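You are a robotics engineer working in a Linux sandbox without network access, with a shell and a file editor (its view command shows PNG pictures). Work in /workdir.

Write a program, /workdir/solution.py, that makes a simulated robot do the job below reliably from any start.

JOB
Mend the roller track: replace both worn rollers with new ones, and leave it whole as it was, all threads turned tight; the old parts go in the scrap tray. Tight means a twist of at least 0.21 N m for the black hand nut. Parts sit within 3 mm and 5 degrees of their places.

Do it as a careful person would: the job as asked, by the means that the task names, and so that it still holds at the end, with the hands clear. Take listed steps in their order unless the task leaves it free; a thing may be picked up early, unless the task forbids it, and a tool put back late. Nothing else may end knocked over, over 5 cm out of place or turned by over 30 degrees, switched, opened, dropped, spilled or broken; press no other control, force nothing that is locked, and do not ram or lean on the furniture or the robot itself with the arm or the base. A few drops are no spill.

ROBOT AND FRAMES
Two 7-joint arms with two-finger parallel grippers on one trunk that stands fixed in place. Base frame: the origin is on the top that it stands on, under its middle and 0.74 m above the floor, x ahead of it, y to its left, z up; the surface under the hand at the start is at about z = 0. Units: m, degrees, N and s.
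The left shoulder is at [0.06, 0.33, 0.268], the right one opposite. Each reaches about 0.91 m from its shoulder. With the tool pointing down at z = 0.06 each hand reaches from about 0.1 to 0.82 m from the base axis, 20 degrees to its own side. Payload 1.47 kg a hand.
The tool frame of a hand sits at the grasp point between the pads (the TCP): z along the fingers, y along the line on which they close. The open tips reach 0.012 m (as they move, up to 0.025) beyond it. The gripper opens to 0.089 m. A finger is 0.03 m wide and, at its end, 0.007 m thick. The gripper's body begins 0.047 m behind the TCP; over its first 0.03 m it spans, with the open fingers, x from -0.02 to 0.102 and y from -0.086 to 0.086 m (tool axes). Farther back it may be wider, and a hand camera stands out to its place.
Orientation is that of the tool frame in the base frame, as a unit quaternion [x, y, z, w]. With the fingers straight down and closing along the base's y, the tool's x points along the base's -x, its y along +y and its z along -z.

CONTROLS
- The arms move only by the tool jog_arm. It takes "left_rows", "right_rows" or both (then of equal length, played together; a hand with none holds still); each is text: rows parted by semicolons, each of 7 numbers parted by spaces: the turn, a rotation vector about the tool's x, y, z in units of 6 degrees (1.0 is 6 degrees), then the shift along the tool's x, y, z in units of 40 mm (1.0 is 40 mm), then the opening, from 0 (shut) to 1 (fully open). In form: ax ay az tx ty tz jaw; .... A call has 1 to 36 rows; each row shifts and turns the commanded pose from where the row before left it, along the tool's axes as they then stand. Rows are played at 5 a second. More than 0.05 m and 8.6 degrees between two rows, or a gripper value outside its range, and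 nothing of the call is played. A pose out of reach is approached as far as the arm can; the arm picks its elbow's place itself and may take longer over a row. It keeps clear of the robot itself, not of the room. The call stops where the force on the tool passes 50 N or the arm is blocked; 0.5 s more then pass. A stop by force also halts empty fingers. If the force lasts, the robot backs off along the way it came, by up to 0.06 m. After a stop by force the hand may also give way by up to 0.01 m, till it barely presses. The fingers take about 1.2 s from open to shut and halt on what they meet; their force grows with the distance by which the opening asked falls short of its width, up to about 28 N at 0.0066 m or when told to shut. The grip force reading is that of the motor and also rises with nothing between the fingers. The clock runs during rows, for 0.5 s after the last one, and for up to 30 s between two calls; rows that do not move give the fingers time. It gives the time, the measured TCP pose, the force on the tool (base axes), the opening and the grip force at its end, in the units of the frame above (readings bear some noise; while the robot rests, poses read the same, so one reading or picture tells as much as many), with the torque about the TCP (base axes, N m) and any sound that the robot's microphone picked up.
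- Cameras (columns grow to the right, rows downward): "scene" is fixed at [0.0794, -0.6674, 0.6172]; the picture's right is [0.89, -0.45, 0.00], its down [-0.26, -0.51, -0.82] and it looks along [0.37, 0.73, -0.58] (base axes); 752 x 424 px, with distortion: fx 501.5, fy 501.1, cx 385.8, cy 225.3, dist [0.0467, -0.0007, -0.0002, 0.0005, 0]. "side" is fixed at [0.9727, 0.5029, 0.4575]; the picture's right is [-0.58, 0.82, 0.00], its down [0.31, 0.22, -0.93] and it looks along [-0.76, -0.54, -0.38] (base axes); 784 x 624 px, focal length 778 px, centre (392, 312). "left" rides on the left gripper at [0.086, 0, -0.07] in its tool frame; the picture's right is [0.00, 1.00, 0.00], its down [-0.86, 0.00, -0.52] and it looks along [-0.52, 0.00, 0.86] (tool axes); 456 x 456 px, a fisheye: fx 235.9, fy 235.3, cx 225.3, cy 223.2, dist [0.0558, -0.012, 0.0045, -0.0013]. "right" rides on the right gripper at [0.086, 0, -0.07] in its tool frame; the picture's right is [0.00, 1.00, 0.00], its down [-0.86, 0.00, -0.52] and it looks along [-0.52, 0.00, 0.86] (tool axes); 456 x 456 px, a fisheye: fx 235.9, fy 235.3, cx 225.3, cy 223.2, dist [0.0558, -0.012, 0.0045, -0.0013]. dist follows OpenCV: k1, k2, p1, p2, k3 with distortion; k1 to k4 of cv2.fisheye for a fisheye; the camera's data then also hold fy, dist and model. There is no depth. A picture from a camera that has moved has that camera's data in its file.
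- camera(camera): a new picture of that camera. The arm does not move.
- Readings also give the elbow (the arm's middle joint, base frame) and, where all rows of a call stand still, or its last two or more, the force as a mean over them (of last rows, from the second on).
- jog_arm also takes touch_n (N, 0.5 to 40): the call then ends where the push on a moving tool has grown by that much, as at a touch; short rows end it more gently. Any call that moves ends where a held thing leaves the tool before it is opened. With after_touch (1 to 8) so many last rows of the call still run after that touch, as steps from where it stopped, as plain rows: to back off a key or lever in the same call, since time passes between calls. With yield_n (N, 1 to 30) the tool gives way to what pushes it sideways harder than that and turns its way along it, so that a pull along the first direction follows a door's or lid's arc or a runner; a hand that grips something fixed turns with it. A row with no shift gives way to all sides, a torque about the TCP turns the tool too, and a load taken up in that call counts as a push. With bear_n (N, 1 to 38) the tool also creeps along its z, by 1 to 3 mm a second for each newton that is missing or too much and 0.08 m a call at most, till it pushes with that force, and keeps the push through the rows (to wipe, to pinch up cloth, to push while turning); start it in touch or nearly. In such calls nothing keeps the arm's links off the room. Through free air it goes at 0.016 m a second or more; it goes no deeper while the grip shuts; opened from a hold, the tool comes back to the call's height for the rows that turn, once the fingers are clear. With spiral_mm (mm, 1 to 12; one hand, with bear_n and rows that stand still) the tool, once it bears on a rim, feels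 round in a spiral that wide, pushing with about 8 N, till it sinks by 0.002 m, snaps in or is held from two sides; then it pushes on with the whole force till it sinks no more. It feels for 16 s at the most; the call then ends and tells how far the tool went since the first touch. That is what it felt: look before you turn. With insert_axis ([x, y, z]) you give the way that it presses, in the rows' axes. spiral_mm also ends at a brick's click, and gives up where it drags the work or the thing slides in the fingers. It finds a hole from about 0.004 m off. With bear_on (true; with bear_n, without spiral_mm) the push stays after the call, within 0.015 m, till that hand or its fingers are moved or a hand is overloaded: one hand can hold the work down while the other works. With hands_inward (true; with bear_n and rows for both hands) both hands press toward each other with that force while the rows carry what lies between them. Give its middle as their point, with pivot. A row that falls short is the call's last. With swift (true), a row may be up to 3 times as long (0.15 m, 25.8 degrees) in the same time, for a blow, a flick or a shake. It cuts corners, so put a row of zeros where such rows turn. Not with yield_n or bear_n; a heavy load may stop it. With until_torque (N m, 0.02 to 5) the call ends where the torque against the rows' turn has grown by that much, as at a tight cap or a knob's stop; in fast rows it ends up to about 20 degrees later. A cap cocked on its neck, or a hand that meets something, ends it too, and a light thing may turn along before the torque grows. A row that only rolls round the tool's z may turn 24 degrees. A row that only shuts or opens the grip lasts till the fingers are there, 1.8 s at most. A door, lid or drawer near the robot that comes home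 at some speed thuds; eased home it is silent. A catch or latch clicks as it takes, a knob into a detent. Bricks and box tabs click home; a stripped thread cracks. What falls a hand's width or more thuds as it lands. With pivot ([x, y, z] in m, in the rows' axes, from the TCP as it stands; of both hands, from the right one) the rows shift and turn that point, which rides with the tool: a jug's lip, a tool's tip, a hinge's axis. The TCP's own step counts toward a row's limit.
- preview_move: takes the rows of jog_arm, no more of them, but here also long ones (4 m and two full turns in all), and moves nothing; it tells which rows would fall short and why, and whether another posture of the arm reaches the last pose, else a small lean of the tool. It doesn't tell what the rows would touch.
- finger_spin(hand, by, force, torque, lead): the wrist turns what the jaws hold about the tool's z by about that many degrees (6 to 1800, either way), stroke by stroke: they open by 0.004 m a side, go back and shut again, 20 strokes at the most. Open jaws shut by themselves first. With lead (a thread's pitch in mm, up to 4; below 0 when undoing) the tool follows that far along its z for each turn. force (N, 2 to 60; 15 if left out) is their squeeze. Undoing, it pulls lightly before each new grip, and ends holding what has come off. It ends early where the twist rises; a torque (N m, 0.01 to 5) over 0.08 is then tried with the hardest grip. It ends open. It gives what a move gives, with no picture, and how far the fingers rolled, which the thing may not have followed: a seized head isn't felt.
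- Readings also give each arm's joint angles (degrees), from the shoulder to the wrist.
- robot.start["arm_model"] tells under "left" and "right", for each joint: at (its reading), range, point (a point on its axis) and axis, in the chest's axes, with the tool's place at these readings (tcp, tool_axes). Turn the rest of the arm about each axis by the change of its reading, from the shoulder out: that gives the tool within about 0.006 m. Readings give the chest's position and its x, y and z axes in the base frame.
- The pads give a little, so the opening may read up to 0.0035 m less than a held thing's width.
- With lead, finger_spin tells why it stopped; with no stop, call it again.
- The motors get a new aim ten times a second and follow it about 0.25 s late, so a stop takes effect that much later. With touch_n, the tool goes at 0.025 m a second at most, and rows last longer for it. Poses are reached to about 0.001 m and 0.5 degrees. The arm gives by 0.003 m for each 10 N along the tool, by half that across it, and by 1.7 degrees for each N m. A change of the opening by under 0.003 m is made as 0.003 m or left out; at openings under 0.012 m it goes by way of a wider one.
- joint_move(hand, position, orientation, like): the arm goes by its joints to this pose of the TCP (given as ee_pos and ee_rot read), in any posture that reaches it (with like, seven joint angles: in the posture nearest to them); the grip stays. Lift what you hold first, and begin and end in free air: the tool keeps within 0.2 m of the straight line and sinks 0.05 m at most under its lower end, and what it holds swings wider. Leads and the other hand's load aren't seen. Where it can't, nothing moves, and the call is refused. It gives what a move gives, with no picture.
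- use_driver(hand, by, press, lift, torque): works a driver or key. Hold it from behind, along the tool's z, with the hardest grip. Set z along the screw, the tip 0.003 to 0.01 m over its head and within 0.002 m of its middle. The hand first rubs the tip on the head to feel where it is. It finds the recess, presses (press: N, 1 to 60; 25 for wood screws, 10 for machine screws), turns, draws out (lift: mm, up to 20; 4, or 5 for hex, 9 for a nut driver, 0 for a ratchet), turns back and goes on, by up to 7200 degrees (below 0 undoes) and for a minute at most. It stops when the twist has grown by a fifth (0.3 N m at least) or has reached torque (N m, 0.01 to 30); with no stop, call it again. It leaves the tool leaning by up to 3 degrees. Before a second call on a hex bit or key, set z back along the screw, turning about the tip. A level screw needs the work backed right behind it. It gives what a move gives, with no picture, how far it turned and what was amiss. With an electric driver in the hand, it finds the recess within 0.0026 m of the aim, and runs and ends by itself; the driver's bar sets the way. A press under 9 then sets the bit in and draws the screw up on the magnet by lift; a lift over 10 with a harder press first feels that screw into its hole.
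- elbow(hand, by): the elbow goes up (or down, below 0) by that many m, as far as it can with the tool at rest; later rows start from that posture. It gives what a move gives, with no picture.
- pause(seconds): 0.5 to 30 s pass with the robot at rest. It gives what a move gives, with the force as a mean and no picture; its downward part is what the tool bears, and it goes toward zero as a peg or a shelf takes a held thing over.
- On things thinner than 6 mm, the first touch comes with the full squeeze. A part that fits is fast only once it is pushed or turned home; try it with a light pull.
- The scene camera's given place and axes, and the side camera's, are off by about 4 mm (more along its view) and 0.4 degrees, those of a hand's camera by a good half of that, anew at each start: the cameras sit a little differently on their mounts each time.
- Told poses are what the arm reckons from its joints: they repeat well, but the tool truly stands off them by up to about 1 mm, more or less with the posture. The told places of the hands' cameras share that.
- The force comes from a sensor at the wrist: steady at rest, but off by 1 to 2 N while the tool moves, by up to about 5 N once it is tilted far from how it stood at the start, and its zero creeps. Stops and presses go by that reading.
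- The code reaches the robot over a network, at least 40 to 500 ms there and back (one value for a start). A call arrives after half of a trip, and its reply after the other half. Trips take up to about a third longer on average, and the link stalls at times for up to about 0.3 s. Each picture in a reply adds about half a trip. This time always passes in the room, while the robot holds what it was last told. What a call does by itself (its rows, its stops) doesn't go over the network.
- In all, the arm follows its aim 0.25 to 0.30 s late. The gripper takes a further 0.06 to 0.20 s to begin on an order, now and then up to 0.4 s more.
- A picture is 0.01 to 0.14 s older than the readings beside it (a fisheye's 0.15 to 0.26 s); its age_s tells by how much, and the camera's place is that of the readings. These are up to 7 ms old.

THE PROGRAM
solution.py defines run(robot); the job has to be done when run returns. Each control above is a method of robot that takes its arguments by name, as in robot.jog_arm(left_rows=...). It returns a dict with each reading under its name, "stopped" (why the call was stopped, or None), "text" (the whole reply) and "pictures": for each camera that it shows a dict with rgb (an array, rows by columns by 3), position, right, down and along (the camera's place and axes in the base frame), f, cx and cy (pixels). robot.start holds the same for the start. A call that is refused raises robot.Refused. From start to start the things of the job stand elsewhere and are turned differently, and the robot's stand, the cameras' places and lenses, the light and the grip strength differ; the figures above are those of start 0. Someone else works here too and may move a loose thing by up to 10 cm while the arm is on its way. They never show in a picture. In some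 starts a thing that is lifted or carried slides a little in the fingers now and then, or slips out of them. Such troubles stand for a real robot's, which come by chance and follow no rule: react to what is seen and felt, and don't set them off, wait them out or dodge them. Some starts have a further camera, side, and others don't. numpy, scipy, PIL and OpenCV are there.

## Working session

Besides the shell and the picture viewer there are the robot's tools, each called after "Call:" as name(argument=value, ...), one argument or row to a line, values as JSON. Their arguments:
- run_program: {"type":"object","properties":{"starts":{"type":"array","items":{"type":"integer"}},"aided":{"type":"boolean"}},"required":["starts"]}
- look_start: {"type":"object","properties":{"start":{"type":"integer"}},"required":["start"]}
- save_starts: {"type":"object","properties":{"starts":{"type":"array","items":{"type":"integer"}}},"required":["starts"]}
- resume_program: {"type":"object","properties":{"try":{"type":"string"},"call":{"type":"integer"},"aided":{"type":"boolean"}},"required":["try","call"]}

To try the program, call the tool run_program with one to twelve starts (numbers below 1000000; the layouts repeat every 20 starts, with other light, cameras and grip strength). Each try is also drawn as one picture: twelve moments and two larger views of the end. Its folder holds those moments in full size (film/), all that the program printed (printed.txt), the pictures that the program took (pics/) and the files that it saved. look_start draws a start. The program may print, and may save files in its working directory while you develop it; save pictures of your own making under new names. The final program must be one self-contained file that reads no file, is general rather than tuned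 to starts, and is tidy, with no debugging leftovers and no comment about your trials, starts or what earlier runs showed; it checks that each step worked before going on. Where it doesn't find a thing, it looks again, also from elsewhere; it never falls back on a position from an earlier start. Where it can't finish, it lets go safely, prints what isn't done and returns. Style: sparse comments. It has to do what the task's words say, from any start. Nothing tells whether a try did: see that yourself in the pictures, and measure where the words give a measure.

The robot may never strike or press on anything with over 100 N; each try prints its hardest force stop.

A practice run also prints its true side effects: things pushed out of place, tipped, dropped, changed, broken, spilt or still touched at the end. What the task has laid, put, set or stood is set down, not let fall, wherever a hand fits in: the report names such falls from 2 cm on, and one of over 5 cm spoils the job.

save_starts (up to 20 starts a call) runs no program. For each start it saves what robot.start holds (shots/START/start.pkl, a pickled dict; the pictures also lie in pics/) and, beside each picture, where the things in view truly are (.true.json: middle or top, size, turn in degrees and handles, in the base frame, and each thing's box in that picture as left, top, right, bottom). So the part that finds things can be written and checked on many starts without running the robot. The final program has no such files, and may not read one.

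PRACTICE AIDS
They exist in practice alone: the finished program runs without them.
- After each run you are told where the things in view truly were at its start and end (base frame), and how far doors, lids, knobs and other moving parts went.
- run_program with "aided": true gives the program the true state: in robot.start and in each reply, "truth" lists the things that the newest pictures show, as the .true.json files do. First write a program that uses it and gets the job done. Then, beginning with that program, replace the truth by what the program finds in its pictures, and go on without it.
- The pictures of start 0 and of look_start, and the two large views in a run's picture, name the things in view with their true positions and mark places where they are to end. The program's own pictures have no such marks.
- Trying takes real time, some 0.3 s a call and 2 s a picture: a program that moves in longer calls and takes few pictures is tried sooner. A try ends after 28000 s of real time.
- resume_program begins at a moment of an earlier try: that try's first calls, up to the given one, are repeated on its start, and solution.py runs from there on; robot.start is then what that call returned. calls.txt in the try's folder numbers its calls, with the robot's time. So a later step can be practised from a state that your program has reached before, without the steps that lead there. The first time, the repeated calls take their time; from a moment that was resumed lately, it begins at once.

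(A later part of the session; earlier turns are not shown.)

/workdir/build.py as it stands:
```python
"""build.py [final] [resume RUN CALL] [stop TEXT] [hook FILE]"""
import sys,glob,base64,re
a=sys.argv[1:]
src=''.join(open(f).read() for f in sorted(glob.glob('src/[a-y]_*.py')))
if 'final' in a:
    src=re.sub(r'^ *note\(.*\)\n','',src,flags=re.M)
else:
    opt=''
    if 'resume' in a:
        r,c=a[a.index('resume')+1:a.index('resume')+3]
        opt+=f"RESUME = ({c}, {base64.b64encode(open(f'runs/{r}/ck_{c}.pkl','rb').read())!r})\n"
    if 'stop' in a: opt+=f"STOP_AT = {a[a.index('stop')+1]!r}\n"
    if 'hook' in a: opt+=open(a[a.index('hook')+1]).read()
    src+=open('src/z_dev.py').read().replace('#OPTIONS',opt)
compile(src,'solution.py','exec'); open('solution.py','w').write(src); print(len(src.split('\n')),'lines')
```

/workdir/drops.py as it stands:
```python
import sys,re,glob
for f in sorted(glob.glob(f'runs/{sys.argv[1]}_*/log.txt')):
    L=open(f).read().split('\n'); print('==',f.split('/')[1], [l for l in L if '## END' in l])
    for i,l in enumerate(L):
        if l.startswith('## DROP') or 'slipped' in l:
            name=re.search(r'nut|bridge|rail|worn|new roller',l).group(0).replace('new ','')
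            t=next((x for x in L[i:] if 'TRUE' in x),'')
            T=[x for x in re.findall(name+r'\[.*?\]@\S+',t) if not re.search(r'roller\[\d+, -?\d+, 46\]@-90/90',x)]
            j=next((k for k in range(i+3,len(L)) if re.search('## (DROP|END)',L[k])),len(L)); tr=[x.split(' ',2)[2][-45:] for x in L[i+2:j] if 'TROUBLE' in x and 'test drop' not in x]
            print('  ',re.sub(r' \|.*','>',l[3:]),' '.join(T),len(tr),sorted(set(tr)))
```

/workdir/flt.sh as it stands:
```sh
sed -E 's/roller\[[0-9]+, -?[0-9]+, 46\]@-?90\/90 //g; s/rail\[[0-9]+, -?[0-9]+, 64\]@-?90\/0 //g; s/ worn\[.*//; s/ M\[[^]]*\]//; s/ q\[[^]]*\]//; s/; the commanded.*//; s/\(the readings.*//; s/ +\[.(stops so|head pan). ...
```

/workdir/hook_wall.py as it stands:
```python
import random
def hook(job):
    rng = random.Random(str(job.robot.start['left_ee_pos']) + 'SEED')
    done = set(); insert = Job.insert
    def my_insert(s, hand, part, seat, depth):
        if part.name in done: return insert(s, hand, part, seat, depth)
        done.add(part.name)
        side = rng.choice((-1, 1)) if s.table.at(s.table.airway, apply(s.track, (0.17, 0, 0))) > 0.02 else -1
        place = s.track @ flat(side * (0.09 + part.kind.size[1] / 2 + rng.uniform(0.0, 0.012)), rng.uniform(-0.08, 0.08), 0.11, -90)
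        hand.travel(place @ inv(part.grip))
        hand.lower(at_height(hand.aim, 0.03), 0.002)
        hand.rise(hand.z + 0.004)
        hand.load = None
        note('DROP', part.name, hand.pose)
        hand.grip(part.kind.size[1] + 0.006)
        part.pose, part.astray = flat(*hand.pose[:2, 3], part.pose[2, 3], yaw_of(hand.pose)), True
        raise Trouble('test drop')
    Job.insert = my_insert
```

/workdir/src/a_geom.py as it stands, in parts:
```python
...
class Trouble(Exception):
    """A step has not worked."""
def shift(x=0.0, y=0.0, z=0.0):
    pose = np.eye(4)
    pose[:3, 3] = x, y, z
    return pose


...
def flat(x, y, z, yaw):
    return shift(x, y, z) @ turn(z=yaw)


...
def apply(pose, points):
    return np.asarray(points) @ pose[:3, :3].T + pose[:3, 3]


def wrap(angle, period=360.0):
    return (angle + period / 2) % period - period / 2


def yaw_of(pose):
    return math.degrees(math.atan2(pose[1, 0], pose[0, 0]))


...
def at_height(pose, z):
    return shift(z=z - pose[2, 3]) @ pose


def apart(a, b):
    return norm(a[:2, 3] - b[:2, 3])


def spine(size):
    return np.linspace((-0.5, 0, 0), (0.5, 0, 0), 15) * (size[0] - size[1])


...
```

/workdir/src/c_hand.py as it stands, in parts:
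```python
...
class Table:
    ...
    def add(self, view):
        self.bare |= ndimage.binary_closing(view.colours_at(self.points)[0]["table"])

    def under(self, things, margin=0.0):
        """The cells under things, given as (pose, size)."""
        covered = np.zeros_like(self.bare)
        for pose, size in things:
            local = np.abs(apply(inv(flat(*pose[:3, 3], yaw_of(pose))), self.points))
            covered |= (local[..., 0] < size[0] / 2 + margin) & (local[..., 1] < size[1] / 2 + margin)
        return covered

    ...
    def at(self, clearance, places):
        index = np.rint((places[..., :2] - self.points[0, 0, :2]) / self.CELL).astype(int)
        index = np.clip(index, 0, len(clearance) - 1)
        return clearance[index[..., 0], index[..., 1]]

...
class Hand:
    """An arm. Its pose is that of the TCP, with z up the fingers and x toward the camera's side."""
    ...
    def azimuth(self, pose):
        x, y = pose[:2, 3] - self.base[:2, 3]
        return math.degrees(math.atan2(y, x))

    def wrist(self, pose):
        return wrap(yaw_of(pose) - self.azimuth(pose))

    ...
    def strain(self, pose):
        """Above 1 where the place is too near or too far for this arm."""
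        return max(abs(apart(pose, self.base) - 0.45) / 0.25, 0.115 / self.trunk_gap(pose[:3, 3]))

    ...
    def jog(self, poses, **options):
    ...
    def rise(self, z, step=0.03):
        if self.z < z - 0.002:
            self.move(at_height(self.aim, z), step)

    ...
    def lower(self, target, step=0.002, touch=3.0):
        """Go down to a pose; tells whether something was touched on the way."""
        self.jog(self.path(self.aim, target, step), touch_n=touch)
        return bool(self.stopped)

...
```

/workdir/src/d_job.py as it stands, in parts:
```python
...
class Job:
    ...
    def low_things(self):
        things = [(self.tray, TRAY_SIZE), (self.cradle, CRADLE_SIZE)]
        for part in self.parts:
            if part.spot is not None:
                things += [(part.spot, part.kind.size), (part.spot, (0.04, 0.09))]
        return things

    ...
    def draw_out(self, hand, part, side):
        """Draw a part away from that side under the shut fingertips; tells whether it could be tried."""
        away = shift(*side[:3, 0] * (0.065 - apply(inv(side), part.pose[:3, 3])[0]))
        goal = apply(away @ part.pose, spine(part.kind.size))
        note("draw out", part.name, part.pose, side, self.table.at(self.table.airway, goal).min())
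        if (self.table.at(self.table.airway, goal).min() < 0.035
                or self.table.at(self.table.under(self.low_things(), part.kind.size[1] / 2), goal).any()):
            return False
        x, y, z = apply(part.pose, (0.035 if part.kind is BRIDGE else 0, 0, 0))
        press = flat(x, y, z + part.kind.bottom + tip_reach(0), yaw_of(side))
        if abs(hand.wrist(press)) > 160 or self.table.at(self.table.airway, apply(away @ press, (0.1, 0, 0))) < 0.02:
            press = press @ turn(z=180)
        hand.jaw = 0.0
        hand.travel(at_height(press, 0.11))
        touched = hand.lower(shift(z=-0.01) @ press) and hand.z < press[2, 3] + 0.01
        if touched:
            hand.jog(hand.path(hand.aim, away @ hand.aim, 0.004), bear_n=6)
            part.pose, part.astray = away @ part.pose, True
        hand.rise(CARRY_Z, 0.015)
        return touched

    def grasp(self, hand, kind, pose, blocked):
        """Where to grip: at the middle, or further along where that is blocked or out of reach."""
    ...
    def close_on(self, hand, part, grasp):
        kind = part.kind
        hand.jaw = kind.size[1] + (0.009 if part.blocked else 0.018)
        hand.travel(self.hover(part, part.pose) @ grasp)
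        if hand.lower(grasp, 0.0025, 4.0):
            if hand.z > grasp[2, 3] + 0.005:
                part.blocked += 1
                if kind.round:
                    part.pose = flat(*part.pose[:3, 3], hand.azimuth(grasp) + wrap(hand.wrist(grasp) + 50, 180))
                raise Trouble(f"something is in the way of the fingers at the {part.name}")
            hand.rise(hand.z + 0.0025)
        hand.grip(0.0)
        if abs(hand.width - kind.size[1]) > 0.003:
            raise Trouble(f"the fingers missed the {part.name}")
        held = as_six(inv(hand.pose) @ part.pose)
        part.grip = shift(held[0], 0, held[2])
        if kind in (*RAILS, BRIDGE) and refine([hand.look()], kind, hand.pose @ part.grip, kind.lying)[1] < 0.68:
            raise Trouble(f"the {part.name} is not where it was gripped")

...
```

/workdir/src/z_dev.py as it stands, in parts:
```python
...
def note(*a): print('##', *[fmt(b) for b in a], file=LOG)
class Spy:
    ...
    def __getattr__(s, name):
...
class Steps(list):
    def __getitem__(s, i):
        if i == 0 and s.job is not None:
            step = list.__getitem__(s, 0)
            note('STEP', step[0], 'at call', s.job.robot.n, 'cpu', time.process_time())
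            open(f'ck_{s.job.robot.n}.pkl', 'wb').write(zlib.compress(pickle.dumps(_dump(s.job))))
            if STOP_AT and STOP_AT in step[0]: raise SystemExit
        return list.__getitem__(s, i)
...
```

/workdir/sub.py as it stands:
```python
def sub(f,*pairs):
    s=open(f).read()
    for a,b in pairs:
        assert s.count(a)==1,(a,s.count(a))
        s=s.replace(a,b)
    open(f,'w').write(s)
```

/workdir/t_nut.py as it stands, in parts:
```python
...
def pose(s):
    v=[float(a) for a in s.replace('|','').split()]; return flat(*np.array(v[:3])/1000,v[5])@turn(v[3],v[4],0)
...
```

```bash
cd /workdir && grep -E "^(549|56[0-9]|57[0-9]|58[0-9]) " runs/029_start65/log.txt | sed -E 's/ M\[[^]]*\]//; s/ +\[.(stops so|head pan)[^]]*\]//' | cut -c1-260 | head -24
```

```text
549 [1652] l elbow by=0.3 <271.3 225.6 155.1 | 0.0 -0.2 -90.2> F[-0.2, -0.6, 0.0] w0.0379 g0 q[-48 166 -53]
560 [1689] l jog_ar ft_rows=36,touch_n=3.0 <272.4 225.9 42.4 | 0.0 0.0 179.8> F[-0.3, -0.6, 0.8] w0.0 g22 q[ -28  174 -129] stopped in row 36 (left hand): TOUCH; the commanded pose now lies on the row's line, as far along as the tool got
561 [1692] l jog_ar ft_rows=12,bear_n=6 <227.3 225.4 42.2 | 0.1 0.2 179.9> F[1.4, -0.6, 7.3] w0.0 g21 q[ -40  181 -124]
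562 [1694] l jog_ar ft_rows=8 <225.5 226.3 152.4 | -0.0 0.1 179.9> F[0.3, -0.5, -0.2] w0.0 g21 q[ -66  171 -125]
563 [1695] l jog_ar ft_rows=1 <227.4 224.9 155.0 | 0.0 -0.1 179.9> F[-0.8, -0.7, 0.0] w0.0 g21 q[ -65  171 -125]
564 [1697] l jog_ar ft_rows=2 <224.4 226.1 220.7 | 0.2 0.1 179.8> F[0.1, -0.5, 0.0] w0.0655 g0 q[ -67  161 -124]
566 [1698] l camera  <224.2 226.1 220.5 | 0.1 0.2 179.8> F[-0.2, -0.5, -0.1] w0.0888 g0 q[ -67  161 -124]  
567 [1714] l jog_ar ft_rows=20 <224.6 225.7 153.9 | -0.1 0.1 -32.3> F[0.0, -0.6, 0.0] w0.0499 g0 q[-60 172  -7]
568 [1720] l jog_ar ft_rows=27,touch_n=4.0 <224.7 226.0 73.0 | -0.1 0.1 -32.5> F[0.0, -0.6, 0.1] w0.0499 g0 q[-49 181 -15]
570 [1721] l camera  <224.7 225.9 73.1 | -0.3 0.0 -32.5> F[0.2, -0.6, 0.1] w0.0499 g0 q[-49 181 -15]  
571 [1727] l jog_ar ft_rows=19,touch_n=4.0 <224.7 226.0 73.1 | -0.3 0.0 -32.5> F[0.1, -0.6, 0.0] w0.0499 g0 q[-49 181 -15]
572 [1728] l jog_ar ft_rows=1 <224.8 226.0 72.2 | 0.2 0.3 -32.5> F[0.1, -0.6, -0.1] w0.0 g22 q[-48 181 -15]
573 [1730] l jog_ar ft_rows=1 <224.7 226.0 72.2 | 0.2 0.3 -32.5> F[-0.1, -0.6, 0.2] w0.012 g0 q[-48 181 -15]
574 [1732] l jog_ar ft_rows=6 <224.8 226.9 155.5 | 0.2 0.2 -32.5> F[0.0, -0.8, 0.0] w0.012 g0 q[-62 172 -15]
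575 [1733] l elbow by=0.3 <224.2 227.2 154.9 | 0.2 0.3 -32.5> F[0.0, -0.8, 0.1] w0.012 g0 q[-61 172 -11]
576 [1734] l jog_ar ft_rows=2 <225.8 225.4 74.2 | -0.2 0.2 -32.0> F[0.0, -0.6, 0.2] w0.0499 g0 q[-48 181 -14]
578 [1735] l camera  <226.1 225.2 74.5 | -0.2 -0.1 -32.0> F[0.1, -0.6, 0.0] w0.0499 g0 q[-48 181 -14]  
579 [1740] l jog_ar ft_rows=19,touch_n=4.0 <225.9 225.2 72.1 | -0.2 -0.1 -32.0> F[0.2, -0.5, 0.2] w0.0499 g0 q[-48 181 -15]
580 [1742] l jog_ar ft_rows=1 <225.9 225.2 72.1 | -0.2 -0.1 -32.0> F[0.0, -0.6, 0.1] w0.0 g23 q[-48 181 -15]
581 [1744] l jog_ar ft_rows=1 <225.9 225.2 72.0 | -0.2 -0.1 -32.0> F[0.2, -0.5, 0.0] w0.012 g0 q[-48 181 -15]
582 [1746] l jog_ar ft_rows=6 <225.4 224.4 154.2 | -0.2 -0.2 -32.0> F[-0.2, -0.9, -0.2] w0.012 g0 q[-62 172 -14]
583 [1747] l elbow by=0.3 <225.3 224.6 153.8 | -0.2 -0.2 -32.0> F[0.0, -0.7, 0.2] w0.012 g0 q[-61 172 -11]
584 [1748] l jog_ar ft_rows=2 <225.5 226.0 74.8 | 0.0 0.3 -32.0> F[-0.1, -0.8, 0.0] w0.0499 g0 q[-48 181 -13]
586 [1749] l camera  <225.6 225.9 74.8 | 0.0 -0.1 -32.2> F[0.0, -0.7, 0.3] w0.0499 g0 q[-49 181 -13]  
```

```bash
cd /workdir && python3 - <<'E'
from sub import sub
sub('src/d_job.py',
('''        away = shift(*side[:3, 0] * (0.065 - apply(inv(side), part.pose[:3, 3])[0]))
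        goal = apply(away @ part.pose, spine(part.kind.size))
        note("draw out", part.name, part.pose, side, self.table.at(self.table.airway, goal).min())
        if (self.table.at(self.table.airway, goal).min() < 0.035
                or self.table.at(self.table.under(self.low_things(), part.kind.size[1] / 2), goal).any()):
            return False
''','''        length = 0.065 - apply(inv(side), part.pose[:3, 3])[0]
        crowded = self.table.under(self.low_things(), part.kind.size[1] / 2) | (self.table.airway < 0.035)
        for slant in (0, 1, -1):
            away = shift(*side[:3, :2] @ (length, slant * length))
            goal = away @ part.pose
            if hand.strain(goal) < 0.92 and not self.table.at(crowded, apply(goal, spine(part.kind.size))).any():
                break
        else:
            return False
        note("draw out", part.name, part.pose, goal)
'''),
('''            part.pose, part.astray = away @ part.pose, True
''','''            part.pose, part.astray = goal, True
'''),
('''        if hand.lower(grasp, 0.0025, 4.0):
            if hand.z > grasp[2, 3] + 0.005:
                part.blocked += 1
                if kind.round:
                    part.pose = flat(*part.pose[:3, 3], hand.azimuth(grasp) + wrap(hand.wrist(grasp) + 50, 180))
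                raise Trouble(f"something is in the way of the fingers at the {part.name}")
            hand.rise(hand.z + 0.0025)
''','''        touched = hand.lower(grasp, 0.0025, 4.0)
        if hand.z > grasp[2, 3] + 0.005:
            part.blocked += 1
            if kind.round:
                part.pose = flat(*part.pose[:3, 3], hand.azimuth(grasp) + wrap(hand.wrist(grasp) + 50, 180))
            raise Trouble(f"the fingers do not get down to the {part.name}")
        if touched:
            hand.rise(hand.z + 0.0025)
'''))
sub('hook_wall.py',('''        hand.lower(at_height(hand.aim, 0.03), 0.002)
        hand.rise(hand.z + 0.004)
''','''        hand.lower(at_height(hand.aim, 0.075), 0.002)
'''))
E
cat > hook_mix.py <<'E'
import random
def hook(job):
    rng = random.Random(str(job.robot.start['left_ee_pos']) + 'B')
    spy = job.robot; raw = spy.__getattr__('jog_arm'); jog = Hand.jog; seen = set()
    def my_jog(s, poses, **o):
        part = s.load
        name = list.__getitem__(job.steps, 0)[0]
        if part and not o and apart(poses[-1], s.aim) > 0.12 and len(poses) <= 36 and name not in seen:
            seen.add(name)
            if rng.random() < 0.3:
                k = rng.randrange(len(poses))
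                def cut(**kw):
                    key = f'{s.side}_rows'; rows = kw[key].split(';')
                    rows = rows[:k] + [r.rsplit(' ', 1)[0] + ' %.3f' % ((part.kind.size[1] + 0.006) / 0.089) for r in rows[k:]]
                    return raw(**{key: ';'.join(rows)})
                spy.jog_arm = cut; s.load = None
                jog(s, poses[:k + 4]); del spy.jog_arm
                s.jaw = part.kind.size[1] + 0.006
                note('DROP', part.name, k, len(poses), s.pose)
                part.pose, part.astray = flat(*s.pose[:2, 3], part.pose[2, 3], yaw_of(s.pose)), True
                raise Trouble('test drop')
        jog(s, poses, **o)
    Hand.jog = my_jog
E
python3 build.py hook hook_mix.py
```

```text
1321 lines
```

Call:
run_program(
  starts=[63,64,66,67,69,70,71,73],
  aided=true,
)

```text
start 63: the program ran to its end; ended at 1330 s after 368 calls; force stops 0; side effects: none; picture: runs/030_start63/film.png
truly, at the start (base frame, m): orange roller middle [0.38, 0.18, 0.046], turned -90.0 degrees; orange roller middle [0.419, 0.342, 0.025], turned -94.0 degrees; orange roller middle [0.38, 0.076, 0.046], turned -90.0 degrees; orange roller middle [0.414, 0.282, 0.025], turned -94.0 degrees; orange roller middle [0.38, -0.028, 0.046], turned -90.0 degrees; orange roller middle [0.38, -0.08, 0.046], turned -90.0 degrees; white guide rail middle [0.321, 0.05, 0.064], turned -90.0 degrees; white guide rail middle [0.439, 0.05, 0.064], turned -90.0 degrees; yellow sensor bridge middle [0.38, 0.05, 0.089], turned -90.0 degrees; black hand nut middle [0.321, 0.05, 0.094], turned -90.0 degrees; black hand nut middle [0.439, 0.05, 0.094], turned -90.0 degrees; worn roller middle [0.38, 0.128, 0.046], turned -90.0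 degrees; worn roller middle [0.38, 0.024, 0.046], turned -90.0 degrees; scrap top [0.334, -0.221, 0.004], turned -112.0 degrees; scrap tray middle [0.334, -0.221, 0.018], turned -112.0 degrees; roller cradle middle [0.416, 0.312, 0.014], turned -94.0 degrees
truly, at the end (base frame, m): orange roller middle [0.38, 0.18, 0.046], turned -90.0 degrees; orange roller middle [0.38, 0.024, 0.046], turned -90.0 degrees; orange roller middle [0.38, 0.076, 0.046], turned -90.0 degrees; orange roller middle [0.38, 0.128, 0.046], turned -90.0 degrees; orange roller middle [0.38, -0.028, 0.046], turned -90.0 degrees; orange roller middle [0.38, -0.08, 0.046], turned -90.0 degrees; white guide rail middle [0.321, 0.05, 0.064], turned -90.0 degrees; white guide rail middle [0.439, 0.049, 0.064], turned -90.0 degrees; yellow sensor bridge middle [0.381, 0.05, 0.089], turned -90.0 degrees; black hand nut middle [0.321, 0.05, 0.094], turned 123.0 degrees; black hand nut middle [0.439, 0.05, 0.094], turned -107.0 degrees; worn roller middle [0.324, -0.248, 0.018], turned -112.0 degrees; worn roller middle [0.345, -0.196, 0.018], turned -112.0 degrees; scrap top [0.334, -0.221, 0.004], turned -112.0 degrees
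While trying to take off the near nut: test drop
The track is mended.

start 64: the program ran to its end; ended at 930 s after 256 calls; force stops 0; side effects: none; picture: runs/030_start64/film.png
truly, at the start (base frame, m): orange roller middle [0.43, 0.18, 0.046], turned -90.0 degrees; orange roller middle [0.331, 0.323, 0.025], turned -104.0 degrees; orange roller middle [0.43, 0.076, 0.046], turned -90.0 degrees; orange roller middle [0.316, 0.265, 0.025], turned -104.0 degrees; orange roller middle [0.43, -0.028, 0.046], turned -90.0 degrees; orange roller middle [0.43, -0.08, 0.046], turned -90.0 degrees; white guide rail middle [0.371, 0.05, 0.064], turned -90.0 degrees; white guide rail middle [0.489, 0.05, 0.064], turned -90.0 degrees; yellow sensor bridge middle [0.43, 0.05, 0.089], turned -90.0 degrees; black hand nut middle [0.371, 0.05, 0.094], turned -90.0 degrees; black hand nut middle [0.489, 0.05, 0.094], turned -90.0 degrees; worn roller middle [0.43, 0.128, 0.046], turned -90.0 degrees; worn roller middle [0.43, 0.024, 0.046], turned -90.0 degrees; scrap top [0.345, -0.236, 0.004], turned -114.0 degrees; roller cradle middle [0.324, 0.294, 0.014], turned -104.0 degrees; leaflet middle [0.699, 0.138, 0.133], turned -89.0 degrees
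truly, at the end (base frame, m): orange roller middle [0.43, 0.18, 0.046], turned -90.0 degrees; orange roller middle [0.331, 0.323, 0.025], turned -104.0 degrees; orange roller middle [0.43, 0.076, 0.046], turned -90.0 degrees; orange roller middle [0.402, 0.131, 0.045], turned 8.0 degrees; orange roller middle [0.43, -0.028, 0.046], turned -90.0 degrees; orange roller middle [0.43, -0.08, 0.046], turned -90.0 degrees; white guide rail middle [0.395, 0.44, 0.009], turned -50.0 degrees; white guide rail middle [0.486, 0.546, 0.009], turned -80.0 degrees; yellow sensor bridge middle [0.213, 0.62, 0.016], turned -90.0 degrees; black hand nut middle [0.38, 0.606, 0.009], turned -90.0 degrees; black hand nut middle [0.59, 0.592, 0.009], turned -51.0 degrees; worn roller middle [0.357, -0.211, 0.018], turned -114.0 degrees; worn roller middle [0.335, -0.262, 0.018], turned -114.0 degrees; scrap top [0.345, -0.236, 0.004], turned -114.0 degrees; roller cradle middle [0.324, 0.294, 0.014], turned -104.0 degrees; leaflet middle [0.699, 0.138, 0.133], turned -89.0 degrees
While trying to fit the first new roller: test drop
While trying to fit the first new roller: the fingers do not get down to the first new roller
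While trying to fit the first new roller: the fingers do not get down to the first new roller
While trying to fit the first new roller: the fingers do not get down to the first new roller
While trying to fit the first new roller: the fingers do not get down to the first new roller
While trying to fit the first new roller: the fingers do not get down to the first new roller
Not done: fit the first new roller; fit the second new roller; fit the far rail; fit the near rail; fit the bridge; tighten the near nut; tighten the far nut; check the finished track

start 66: the program ran to its end; ended at 1235 s after 335 calls; force stops 0; side effects: none; picture: runs/030_start66/film.png
truly, at the start (base frame, m): orange roller middle [0.33, 0.18, 0.046], turned -90.0 degrees; orange roller middle [0.242, 0.36, 0.025], turned -76.0 degrees; orange roller middle [0.33, 0.076, 0.046], turned -90.0 degrees; orange roller middle [0.257, 0.302, 0.025], turned -76.0 degrees; orange roller middle [0.33, -0.028, 0.046], turned -90.0 degrees; orange roller middle [0.33, -0.08, 0.046], turned -90.0 degrees; white guide rail middle [0.271, 0.05, 0.064], turned -90.0 degrees; white guide rail middle [0.389, 0.05, 0.064], turned -90.0 degrees; yellow sensor bridge middle [0.33, 0.05, 0.089], turned -90.0 degrees; black hand nut middle [0.271, 0.05, 0.094], turned -90.0 degrees; black hand nut middle [0.389, 0.05, 0.094], turned -90.0 degrees; worn roller middle [0.33, 0.128, 0.046], turned -90.0 degrees; worn roller middle [0.33, 0.024, 0.046], turned -90.0 degrees; scrap top [0.267, -0.23, 0.004], turned -96.0 degrees; roller cradle middle [0.25, 0.331, 0.014], turned -76.0 degrees; leaflet middle [0.582, 0.021, 0.133], turned -92.0 degrees
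truly, at the end (base frame, m): orange roller middle [0.33, 0.18, 0.046], turned -90.0 degrees; orange roller middle [0.242, 0.361, 0.025], turned -76.0 degrees; orange roller middle [0.33, 0.076, 0.046], turned -90.0 degrees; orange roller middle [0.257, 0.302, 0.025], turned -76.0 degrees; orange roller middle [0.33, -0.028, 0.046], turned -90.0 degrees; orange roller middle [0.33, -0.08, 0.046], turned -90.0 degrees; white guide rail middle [0.395, 0.454, 0.009], turned -90.0 degrees; white guide rail middle [0.476, 0.097, 0.009], turned -94.0 degrees; yellow sensor bridge middle [0.26, 0.591, 0.016], turned -90.0 degrees; black hand nut middle [0.456, 0.575, 0.009], turned 43.0 degrees; black hand nut middle [0.486, 0.41, 0.009], turned 58.0 degrees; worn roller middle [0.33, 0.128, 0.046], turned -90.0 degrees; worn roller middle [0.33, 0.024, 0.046], turned -90.0 degrees; scrap top [0.267, -0.23, 0.004], turned -96.0 degrees; gasket carton middle [0.45, 1.015, 0.045], turned -96.0 degrees
While trying to take off the near nut: test drop
While trying to take off the far nut: test drop
While trying to take off the bridge: test drop
While trying to take off the far rail: test drop
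While trying to take off the far rail: the far rail is not found
While trying to take off the far rail: the far rail is not found
While trying to take off the far rail: the far rail is not found
While trying to take off the far rail: the far rail is not found
While trying to take off the far rail: the far rail is not found
Not done: take off the far rail; find the worn rollers; scrap the first worn roller; scrap the second worn roller; fit the first new roller; fit the second new roller; fit the far rail; fit the near rail; fit the bridge; tighten the near nut; tighten the far nut; check the finished track

start 67: the program ran to its end; ended at 1143 s after 341 calls; force stops 0; side effects: none; picture: runs/030_start67/film.png
truly, at the start (base frame, m): orange roller middle [0.38, 0.28, 0.046], turned -90.0 degrees; orange roller middle [0.432, 0.475, 0.025], turned -95.0 degrees; orange roller middle [0.38, 0.176, 0.046], turned -90.0 degrees; orange roller middle [0.426, 0.415, 0.025], turned -95.0 degrees; orange roller middle [0.38, 0.072, 0.046], turned -90.0 degrees; orange roller middle [0.38, 0.02, 0.046], turned -90.0 degrees; white guide rail middle [0.321, 0.15, 0.064], turned -90.0 degrees; white guide rail middle [0.439, 0.15, 0.064], turned -90.0 degrees; yellow sensor bridge middle [0.38, 0.15, 0.089], turned -90.0 degrees; black hand nut middle [0.321, 0.15, 0.094], turned -90.0 degrees; black hand nut middle [0.439, 0.15, 0.094], turned -90.0 degrees; worn roller middle [0.38, 0.228, 0.046], turned -90.0 degrees; worn roller middle [0.38, 0.124, 0.046], turned -90.0 degrees; scrap top [0.46, -0.131, 0.004], turned -80.0 degrees; roller cradle middle [0.429, 0.445, 0.014], turned -95.0 degrees; scrap tray middle [0.46, -0.131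, 0.018], turned -80.0 degrees
truly, at the end (base frame, m): orange roller middle [0.38, 0.28, 0.046], turned -90.0 degrees; orange roller middle [0.432, 0.475, 0.025], turned -95.0 degrees; orange roller middle [0.38, 0.176, 0.046], turned -90.0 degrees; orange roller middle [0.426, 0.415, 0.025], turned -95.0 degrees; orange roller middle [0.38, 0.072, 0.046], turned -90.0 degrees; orange roller middle [0.38, 0.02, 0.046], turned -90.0 degrees; white guide rail middle [0.304, 0.574, 0.009], turned 0.0 degrees; white guide rail middle [0.469, 0.665, 0.009], turned -50.0 degrees; yellow sensor bridge middle [0.228, 0.679, 0.016], turned -80.0 degrees; black hand nut middle [0.365, 0.665, 0.009], turned -80.0 degrees; black hand nut middle [0.29, -0.189, 0.009], turned -90.0 degrees; worn roller middle [0.38, 0.125, 0.044], turned 134.0 degrees; worn roller middle [0.465, -0.159, 0.018], turned -79.0 degrees; scrap top [0.46, -0.131, 0.004], turned -80.0 degrees
While trying to scrap the second worn roller: test drop
While trying to scrap the second worn roller: the second worn roller is not found
While trying to scrap the second worn roller: the second worn roller is not found
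While trying to scrap the second worn roller: the second worn roller is not found
While trying to scrap the second worn roller: the second worn roller is not found
While trying to scrap the second worn roller: the second worn roller is not found
Not done: scrap the second worn roller; fit the first new roller; fit the second new roller; fit the far rail; fit the near rail; fit the bridge; tighten the near nut; tighten the far nut; check the finished track

start 69: the program ran to its end; ended at 780 s after 173 calls; force stops 0; side effects: none; picture: runs/030_start69/film.png
truly, at the start (base frame, m): orange roller middle [0.33, 0.23, 0.046], turned -90.0 degrees; orange roller middle [0.228, 0.432, 0.025], turned -93.0 degrees; orange roller middle [0.33, 0.126, 0.046], turned -90.0 degrees; orange roller middle [0.224, 0.372, 0.025], turned -93.0 degrees; orange roller middle [0.33, 0.022, 0.046], turned -90.0 degrees; orange roller middle [0.33, -0.03, 0.046], turned -90.0 degrees; white guide rail middle [0.271, 0.1, 0.064], turned -90.0 degrees; white guide rail middle [0.389, 0.1, 0.064], turned -90.0 degrees; yellow sensor bridge middle [0.33, 0.1, 0.089], turned -90.0 degrees; black hand nut middle [0.271, 0.1, 0.094], turned -90.0 degrees; black hand nut middle [0.389, 0.1, 0.094], turned -90.0 degrees; worn roller middle [0.33, 0.178, 0.046], turned -90.0 degrees; worn roller middle [0.33, 0.074, 0.046], turned -90.0 degrees; scrap top [0.266, -0.203, 0.004], turned -54.0 degrees; scrap tray middle [0.266, -0.203, 0.018], turned -54.0 degrees; leaflet middle [0.614, 0.069, 0.133], turned -88.0 degrees
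truly, at the end (base frame, m): orange roller middle [0.33, 0.23, 0.046], turned -90.0 degrees; orange roller middle [0.228, 0.432, 0.025], turned -93.0 degrees; orange roller middle [0.33, 0.126, 0.046], turned -90.0 degrees; orange roller middle [0.224, 0.372, 0.025], turned -93.0 degrees; orange roller middle [0.33, 0.022, 0.046], turned -90.0 degrees; orange roller middle [0.33, -0.03, 0.046], turned -90.0 degrees; white guide rail middle [0.271, 0.1, 0.064], turned -90.0 degrees; white guide rail middle [0.389, 0.1, 0.064], turned -90.0 degrees; yellow sensor bridge middle [0.33, 0.1, 0.089], turned -90.0 degrees; black hand nut middle [0.014, 0.053, 0.009], turned -178.0 degrees; black hand nut middle [0.389, 0.1, 0.094], turned -90.0 degrees; worn roller middle [0.33, 0.178, 0.046], turned -90.0 degrees; worn roller middle [0.33, 0.074, 0.046], turned -90.0 degrees; scrap top [0.266, -0.203, 0.004], turned -54.0 degrees; gasket carton middle [0.45, 1.065, 0.045], turned -96.0 degrees
While trying to take off the near nut: test drop
While trying to take off the near nut: the near nut is not found
While trying to take off the near nut: the near nut is not found
While trying to take off the near nut: the near nut is not found
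While trying to take off the near nut: the near nut is not found
While trying to take off the near nut: the near nut is not found
Not done: take off the near nut; take off the far nut; take off the bridge; take off the near rail; take off the far rail; find the worn rollers; scrap the first worn roller; scrap the second worn roller; fit the first new roller; fit the second new roller; fit the far rail; fit the near rail; fit the bridge; tighten the near nut; tighten the far nut; check the finished track

start 70: the program ran to its end; ended at 1343 s after 438 calls; force stops 0; side effects: rt worn1 was dropped, not set down; picture: runs/030_start70/film.png
truly, at the start (base frame, m): orange roller middle [0.38, 0.18, 0.046], turned -90.0 degrees; orange roller middle [0.372, 0.358, 0.025], turned -69.0 degrees; orange roller middle [0.38, 0.076, 0.046], turned -90.0 degrees; orange roller middle [0.394, 0.302, 0.025], turned -69.0 degrees; orange roller middle [0.38, -0.028, 0.046], turned -90.0 degrees; orange roller middle [0.38, -0.08, 0.046], turned -90.0 degrees; white guide rail middle [0.321, 0.05, 0.064], turned -90.0 degrees; white guide rail middle [0.439, 0.05, 0.064], turned -90.0 degrees; yellow sensor bridge middle [0.38, 0.05, 0.089], turned -90.0 degrees; black hand nut middle [0.321, 0.05, 0.094], turned -90.0 degrees; black hand nut middle [0.439, 0.05, 0.094], turned -90.0 degrees; worn roller middle [0.38, 0.128, 0.046], turned -90.0 degrees; worn roller middle [0.38, 0.024, 0.046], turned -90.0 degrees; scrap top [0.421, -0.225, 0.004], turned -107.0 degrees; scrap tray middle [0.421, -0.225, 0.018], turned -107.0 degrees; roller cradle middle [0.383, 0.33, 0.014], turned -69.0 degrees
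truly, at the end (base frame, m): orange roller middle [0.38, 0.18, 0.046], turned -90.0 degrees; orange roller middle [0.38, 0.024, 0.046], turned -90.0 degrees; orange roller middle [0.381, 0.076, 0.046], turned -90.0 degrees; orange roller middle [0.38, 0.128, 0.046], turned -90.0 degrees; orange roller middle [0.38, -0.028, 0.046], turned -90.0 degrees; orange roller middle [0.38, -0.08, 0.046], turned -90.0 degrees; white guide rail middle [0.321, 0.049, 0.064], turned -90.0 degrees; white guide rail middle [0.439, 0.049, 0.064], turned -90.0 degrees; yellow sensor bridge middle [0.38, 0.05, 0.089], turned -90.0 degrees; black hand nut middle [0.321, 0.05, 0.094], turned -124.0 degrees; black hand nut middle [0.418, 0.344, 0.015], turned -101.0 degrees; worn roller middle [0.427, -0.197, 0.018], turned -107.0 degrees; worn roller middle [0.357, -0.212, 0.018], turned 7.0 degrees; scrap top [0.417, -0.224, 0.004], turned -106.0 degrees; roller cradle middle [0.386, 0.33, 0.014], turned -69.0 degrees; leaflet middle [0.666, 0.142, 0.133], turned -93.0 degrees
While trying to take off the far rail: test drop
While trying to scrap the first worn roller: test drop
While trying to scrap the second worn roller: the second worn roller does not come to rest in the tray
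While trying to fit the second new roller: test drop
While trying to tighten the far nut: test drop
While trying to tighten the far nut: the fingers do not get down to the far nut
While trying to tighten the far nut: the fingers do not get down to the far nut
While trying to tighten the far nut: the fingers do not get down to the far nut
While trying to tighten the far nut: the fingers do not get down to the far nut
While trying to tighten the far nut: the fingers do not get down to the far nut
Not done: tighten the far nut; check the finished track

start 71: the program ran to its end; ended at 1656 s after 571 calls; force stops 0; side effects: none; picture: runs/030_start71/film.png
truly, at the start (base frame, m): orange roller middle [0.28, 0.13, 0.046], turned -90.0 degrees; orange roller middle [0.346, 0.325, 0.025], turned -121.0 degrees; orange roller middle [0.28, 0.026, 0.046], turned -90.0 degrees; orange roller middle [0.315, 0.273, 0.025], turned -121.0 degrees; orange roller middle [0.28, -0.078, 0.046], turned -90.0 degrees; orange roller middle [0.28, -0.13, 0.046], turned -90.0 degrees; white guide rail middle [0.221, 0.0, 0.064], turned -90.0 degrees; white guide rail middle [0.339, 0.0, 0.064], turned -90.0 degrees; yellow sensor bridge middle [0.28, 0.0, 0.089], turned -90.0 degrees; black hand nut middle [0.221, 0.0, 0.094], turned -90.0 degrees; black hand nut middle [0.339, 0.0, 0.094], turned -90.0 degrees; worn roller middle [0.28, 0.078, 0.046], turned -90.0 degrees; worn roller middle [0.28, -0.026, 0.046], turned -90.0 degrees; scrap top [0.274, -0.338, 0.004], turned -96.0 degrees; leaflet middle [0.553, 0.006, 0.133], turned -92.0 degrees; roller cradle middle [0.331, 0.299, 0.014], turned -121.0 degrees
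truly, at the end (base frame, m): orange roller middle [0.28, 0.13, 0.046], turned -90.0 degrees; orange roller middle [0.281, -0.026, 0.046], turned 90.0 degrees; orange roller middle [0.28, 0.026, 0.046], turned -90.0 degrees; orange roller middle [0.28, 0.078, 0.046], turned -90.0 degrees; orange roller middle [0.28, -0.078, 0.046], turned -90.0 degrees; orange roller middle [0.28, -0.13, 0.046], turned -90.0 degrees; white guide rail middle [0.221, 0.0, 0.064], turned -90.0 degrees; white guide rail middle [0.339, 0.0, 0.064], turned -90.0 degrees; yellow sensor bridge middle [0.28, 0.001, 0.089], turned -90.0 degrees; black hand nut middle [0.248, 0.056, 0.023], turned 26.0 degrees; black hand nut middle [0.245, 0.605, 0.009], turned -141.0 degrees; worn roller middle [0.271, -0.365, 0.018], turned -96.0 degrees; worn roller middle [0.276, -0.309, 0.018], turned -96.0 degrees; scrap top [0.274, -0.338, 0.004], turned -96.0 degrees; circlip carton middle [0.6, -0.635, 0.045], turned -98.0 degrees; scrap tray middle [0.274, -0.338, 0.018], turned -96.0 degrees
While trying to take off the near nut: test drop
While trying to take off the near rail: test drop
While trying to take off the near rail: the fingers do not get down to the near rail
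While trying to fit the first new roller: test drop
While trying to fit the second new roller: test drop
While trying to fit the far rail: test drop
While trying to fit the near rail: test drop
While trying to tighten the near nut: test drop
While trying to tighten the near nut: the near nut is not found
While trying to tighten the near nut: the near nut is not found
While trying to tighten the near nut: the near nut is not found
While trying to tighten the near nut: the near nut is not found
While trying to tighten the near nut: the near nut is not found
Not done: tighten the near nut; tighten the far nut; check the finished track

start 73: the program ran to its end; ended at 958 s after 181 calls; force stops 0; side effects: rt nut1 on the floor; picture: runs/030_start73/film.png
truly, at the start (base frame, m): orange roller middle [0.28, 0.13, 0.046], turned -90.0 degrees; orange roller middle [0.232, 0.331, 0.025], turned -106.0 degrees; orange roller middle [0.28, 0.026, 0.046], turned -90.0 degrees; orange roller middle [0.215, 0.273, 0.025], turned -106.0 degrees; orange roller middle [0.28, -0.078, 0.046], turned -90.0 degrees; orange roller middle [0.28, -0.13, 0.046], turned -90.0 degrees; white guide rail middle [0.221, 0.0, 0.064], turned -90.0 degrees; white guide rail middle [0.339, 0.0, 0.064], turned -90.0 degrees; yellow sensor bridge middle [0.28, 0.0, 0.089], turned -90.0 degrees; black hand nut middle [0.221, 0.0, 0.094], turned -90.0 degrees; black hand nut middle [0.339, 0.0, 0.094], turned -90.0 degrees; worn roller middle [0.28, 0.078, 0.046], turned -90.0 degrees; worn roller middle [0.28, -0.026, 0.046], turned -90.0 degrees; scrap top [0.318, -0.326, 0.004], turned -71.0 degrees; leaflet middle [0.57, 0.049, 0.133], turned -86.0 degrees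; scrap tray middle [0.318, -0.326, 0.018], turned -71.0 degrees
truly, at the end (base frame, m): orange roller middle [0.28, 0.13, 0.046], turned -90.0 degrees; orange roller middle [0.232, 0.331, 0.025], turned -106.0 degrees; orange roller middle [0.28, 0.026, 0.046], turned -90.0 degrees; orange roller middle [0.215, 0.273, 0.025], turned -106.0 degrees; orange roller middle [0.28, -0.078, 0.046], turned -90.0 degrees; orange roller middle [0.28, -0.13, 0.046], turned -90.0 degrees; white guide rail middle [0.221, 0.0, 0.064], turned -90.0 degrees; white guide rail middle [0.339, 0.0, 0.064], turned -90.0 degrees; yellow sensor bridge middle [0.28, 0.0, 0.089], turned -90.0 degrees; black hand nut middle [0.426, 0.562, 0.009], turned -111.0 degrees; black hand nut middle [0.006, 1.266, -0.725], turned 92.0 degrees; worn roller middle [0.28, 0.078, 0.046], turned -90.0 degrees; worn roller middle [0.28, -0.026, 0.046], turned -90.0 degrees; scrap top [0.318, -0.326, 0.004], turned -71.0 degrees; leaflet middle [0.57, 0.049, 0.133], turned -86.0 degrees; roller cradle middle [0.223, 0.302, 0.014], turned -106.0 degrees
While trying to take off the far nut: test drop
While trying to take off the far nut: the far nut is not found
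While trying to take off the far nut: the far nut is not found
While trying to take off the far nut: the far nut is not found
While trying to take off the far nut: the far nut is not found
While trying to take off the far nut: the far nut is not found
Not done: take off the far nut; take off the bridge; take off the near rail; take off the far rail; find the worn rollers; scrap the first worn roller; scrap the second worn roller; fit the first new roller; fit the second new roller; fit the far rail; fit the near rail; fit the bridge; tighten the near nut; tighten the far nut; check the finished track
```

```bash
cd /workdir && python3 drops.py 030 | sed -E 's/ (rail|nut|roller|worn)\[[0-9]+, -?[0-9]+, (94|25|46|64)\]@-?[0-9]+\/[0-9]+//g' | cut -c1-170; for r in 011_start18 011_start9 012_start31 013_start23 017_start28 023_start43; do echo "== $r"; sh flt.sh $r | grep -v TRUE | grep -B3 "TROUBLE.*slipped" | cut -c1-140; done
```

```text
== 030_start63 ['## END []']
   DROP near nut 9 15 <372.5 492.3 158.3> nut[377, 544, 9]@-174/0 0 []
== 030_start64 ['## END [fit the first new roller]']
   DROP first new roller 4 8 <428.3 23.2 154.5> roller[402, 131, 45]@8/58 5 ['ngers do not get down to the first new roller']
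== 030_start66 ['## END [take off the far rail]']
   DROP near nut 10 21 <392.0 400.7 160.9> nut[322, 424, 9]@62/0 0 []
   DROP far nut 14 15 <484.8 410.7 339.0> nut[456, 575, 9]@43/0 nut[418, 442, 9]@74/0 0 []
   DROP bridge 8 16 <276.5 454.5 153.9> bridge[327, 348, 39]@-77/18 0 []
   DROP far rail 0 14 <428.1 175.2 339.9> rail[395, 454, 9]@-90/0 rail[476, 97, 9]@-94/180 5 ['ke off the far rail the far rail is not found']
== 030_start67 ['## END [scrap the second worn roller]']
   DROP second worn roller 3 11 <419.4 -2.8 154.5> worn[381, 124, 45]@136/122 worn[465, -159, 18]@-79/90 5 ['rn roller the second worn roller is not found']
== 030_start69 ['## END [take off the near nut]']
   DROP near nut 4 21 <335.4 299.4 167.8> nut[14, 53, 9]@-178/180 5 ['ke off the near nut the near nut is not found']
== 030_start70 ['## END [tighten the far nut]']
   DROP far rail 15 16 <500.7 574.6 156.6> rail[365, 484, 9]@-10/0 rail[499, 571, 9]@-50/0 0 []
   DROP first worn roller 5 8 <396.2 -219.5 154.8> worn[372, -207, 18]@12/90 1 ['worn roller does not come to rest in the tray']
   DROP second new roller 4 6 <380.4 127.7 155.0> roller[377, 118, 60]@-110/90 0 []
   DROP far nut 8 15 <436.9 149.9 153.2> nut[416, 344, 15]@-100/0 5 ['ut the fingers do not get down to the far nut']
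== 030_start71 ['## END [tighten the near nut]']
   DROP near nut 5 18 <352.8 213.5 165.3> nut[267, 244, 9]@-56/0 0 []
   DROP near rail 7 14 <357.3 346.2 155.7> rail[379, 253, 36]@-59/85 1 [' the fingers do not get down to the near rail']
   DROP first new roller 0 11 <323.6 198.4 154.6> roller[360, 333, 20]@9/90 0 []
   DROP second new roller 1 6 <284.3 109.8 154.7> roller[299, 217, 14]@-108/90 0 []
   DROP far rail 2 16 <449.7 321.2 340.4> rail[396, 441, 9]@-50/90 rail[483, 418, 27]@-83/0 0 []
   DROP near rail 20 23 <546.1 559.5 155.5> rail[532, 549, 9]@106/90 0 []
   DROP near nut 13 15 <220.1 -0.2 155.1> nut[248, 56, 23]@26/90 nut[245, 605, 9]@-141/0 5 ['ighten the near nut the near nut is not found']
== 030_start73 ['## END [take off the far nut]']
   DROP far nut 12 13 <454.1 425.1 340.6> nut[426, 562, 9]@-111/0 nut[6, 1266, -725]@92/90 5 ['take off the far nut the far nut is not found']
== 011_start18
115 [559] l jog_ar 1 <488.2 49.5 83.7 | -0.2 -0.0 -90.2> F[1.7, 0.7, 0.7] w0.0179 g28  
117 [560] l camera  <488.2 49.5 83.7 | -0.2 -0.0 -90.2> F[2.1, 0.8, 0.9] w0.0179 g28  
118 [562] l jog_ar 7 <488.0 49.3 134.0 | -0.2 -0.0 -90.3> F[-0.5, 0.4, 0.4] w0.0 g19  the held thing left the tool
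## TROUBLE take off the far rail the far rail has slipped out of the fingers
== 011_start9
## in hand bridge <0.6 0.0 -21.4 | 0.0 0.0 0.0> <0.5 0.1 -21.3 | -0.0 0.3 0.2> 1.000
##    level <0.5 0.1 -21.4 | 0.0 0.0 0.2> 0.946
85 [545] l jog_ar 8,touch_n=3.0 <186.3 651.2 41.5 | 0.0 0.0 -0.2> F[-0.4, -0.1, 5.0] w0.016 g28  the held thing left the tool
## TROUBLE take off the bridge the bridge has slipped out of the fingers
== 012_start31
195 [771] l jog_ar 1 <338.6 0.2 83.3 | -0.0 -0.3 -89.8> F[-1.7, -0.4, 0.5] w0.018 g28
197 [772] l camera  <338.5 0.2 83.4 | -0.0 -0.3 -89.8> F[-1.9, -0.5, 0.2] w0.018 g28  
198 [775] l jog_ar 5 <339.2 0.1 107.4 | -0.0 -0.3 -89.8> F[-2.1, -0.1, 0.1] w0.0076 g28  the held thing left the tool
## TROUBLE take off the far rail the far rail has slipped out of the fingers
== 013_start23
40 [260] l finger by=-1800,force=15,lead=-1.25,torque=0.8 <320.7 50.6 125.4 | 0.2 0.1 110.4> F[0.3, -0.1, 0.1] w0.0318 g28 it has come off i
41 [262] l jog_ar 7 <321.0 50.5 175.1 | 0.3 0.2 110.4> F[0.4, -0.2, -0.4] w0.0318 g28  
42 [267] l jog_ar 21 <168.1 634.3 154.8 | -0.1 -0.0 -39.8> F[0.6, -0.6, 0.1] w0.0 g1  the held thing left the tool
## TROUBLE take off the near nut the near nut has slipped out of the fingers
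== 017_start28
119 [579] l jog_ar 7 <429.9 51.1 151.5 | -0.1 0.0 0.1> F[0.1, -0.4, -1.5] w0.032 g28  
120 [580] l jog_ar 1 <429.7 51.1 154.7 | -0.1 0.0 0.1> F[0.1, -0.3, -1.4] w0.032 g27  
121 [583] l jog_ar 17 <288.7 474.0 155.9 | 0.0 -0.1 -30.5> F[0.0, -0.7, 0.2] w0.0 g22  the held thing left the tool
## TROUBLE take off the bridge the bridge has slipped out of the fingers
== 023_start43
237 [733] l jog_ar 1 <500.9 560.3 28.5 | -0.2 0.1 -49.9> F[0.0, -0.9, 0.0] w0.0181 g28  
239 [734] l camera  <500.8 560.3 28.5 | -0.2 0.1 -49.9> F[-0.3, -0.9, -0.1] w0.0181 g28  
240 [736] l jog_ar 7 <501.4 559.1 62.5 | 0.0 0.0 -50.1> F[-0.2, -0.6, -0.3] w0.0 g22  the held thing left the tool
## TROUBLE fit the far rail the far rail has slipped out of the fingers
```

```bash
cd /workdir && python3 - <<'E'
import re,glob,math
for f in sorted(glob.glob('runs/023_*/log.txt'))+sorted(glob.glob('runs/029_*/log.txt')):
    step='';prev=None;hi=[];tot=0;high=0
    for l in open(f):
        if l.startswith('## STEP'): step=l.split('STEP ')[1].split(' at call')[0]
        m=re.match(r'\d+ \[(\d+)\] ([lr]) jog_ar .*?<(\S+) (\S+) (\S+) \|.* w(\S+) g(\d+)',l)
        if m:
            p=[float(m.group(i)) for i in (3,4,5)]; load=float(m.group(6))>0.01 and int(m.group(7))>20
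            if prev and prev[0]==m.group(2) and load:
                d=math.dist(p[:2],prev[1][:2]); tot+=d
                if d>50 and p[2]>200: hi.append(f'{step}({d:.0f})'); high+=d
            prev=(m.group(2),p)
    print(f.split('/')[1],f'{tot:.0f} {high:.0f}',[h.replace('take off','off').replace(' the','') for h in hi])
E
```

```text
023_start40 6503 0 []
023_start41 5729 729 ['off far rail(364)', 'fit far rail(364)']
023_start43 6327 1025 ['off far rail(513)', 'fit far rail(512)']
023_start45 6735 0 []
023_start47 6011 0 []
023_start49 6264 926 ['off far rail(462)', 'fit far rail(463)']
023_start51 6737 2112 ['off bridge(481)', 'off far rail(575)', 'fit far rail(576)', 'fit bridge(479)']
023_start53 6637 1071 ['off far rail(536)', 'fit far rail(535)']
023_start55 5542 0 []
023_start57 6367 968 ['off far rail(484)', 'fit far rail(484)']
029_start62 8549 435 ['off bridge(435)']
029_start65 8769 0 []
029_start68 7344 354 ['off far nut(354)']
029_start72 7637 4194 ['off far nut(298)', 'off bridge(565)', 'off near rail(480)', 'off far rail(514)', 'fit far rail(595)', 'fit near rail(522)', 'fit bridge(612)', 'tighten near nut(607)']
```

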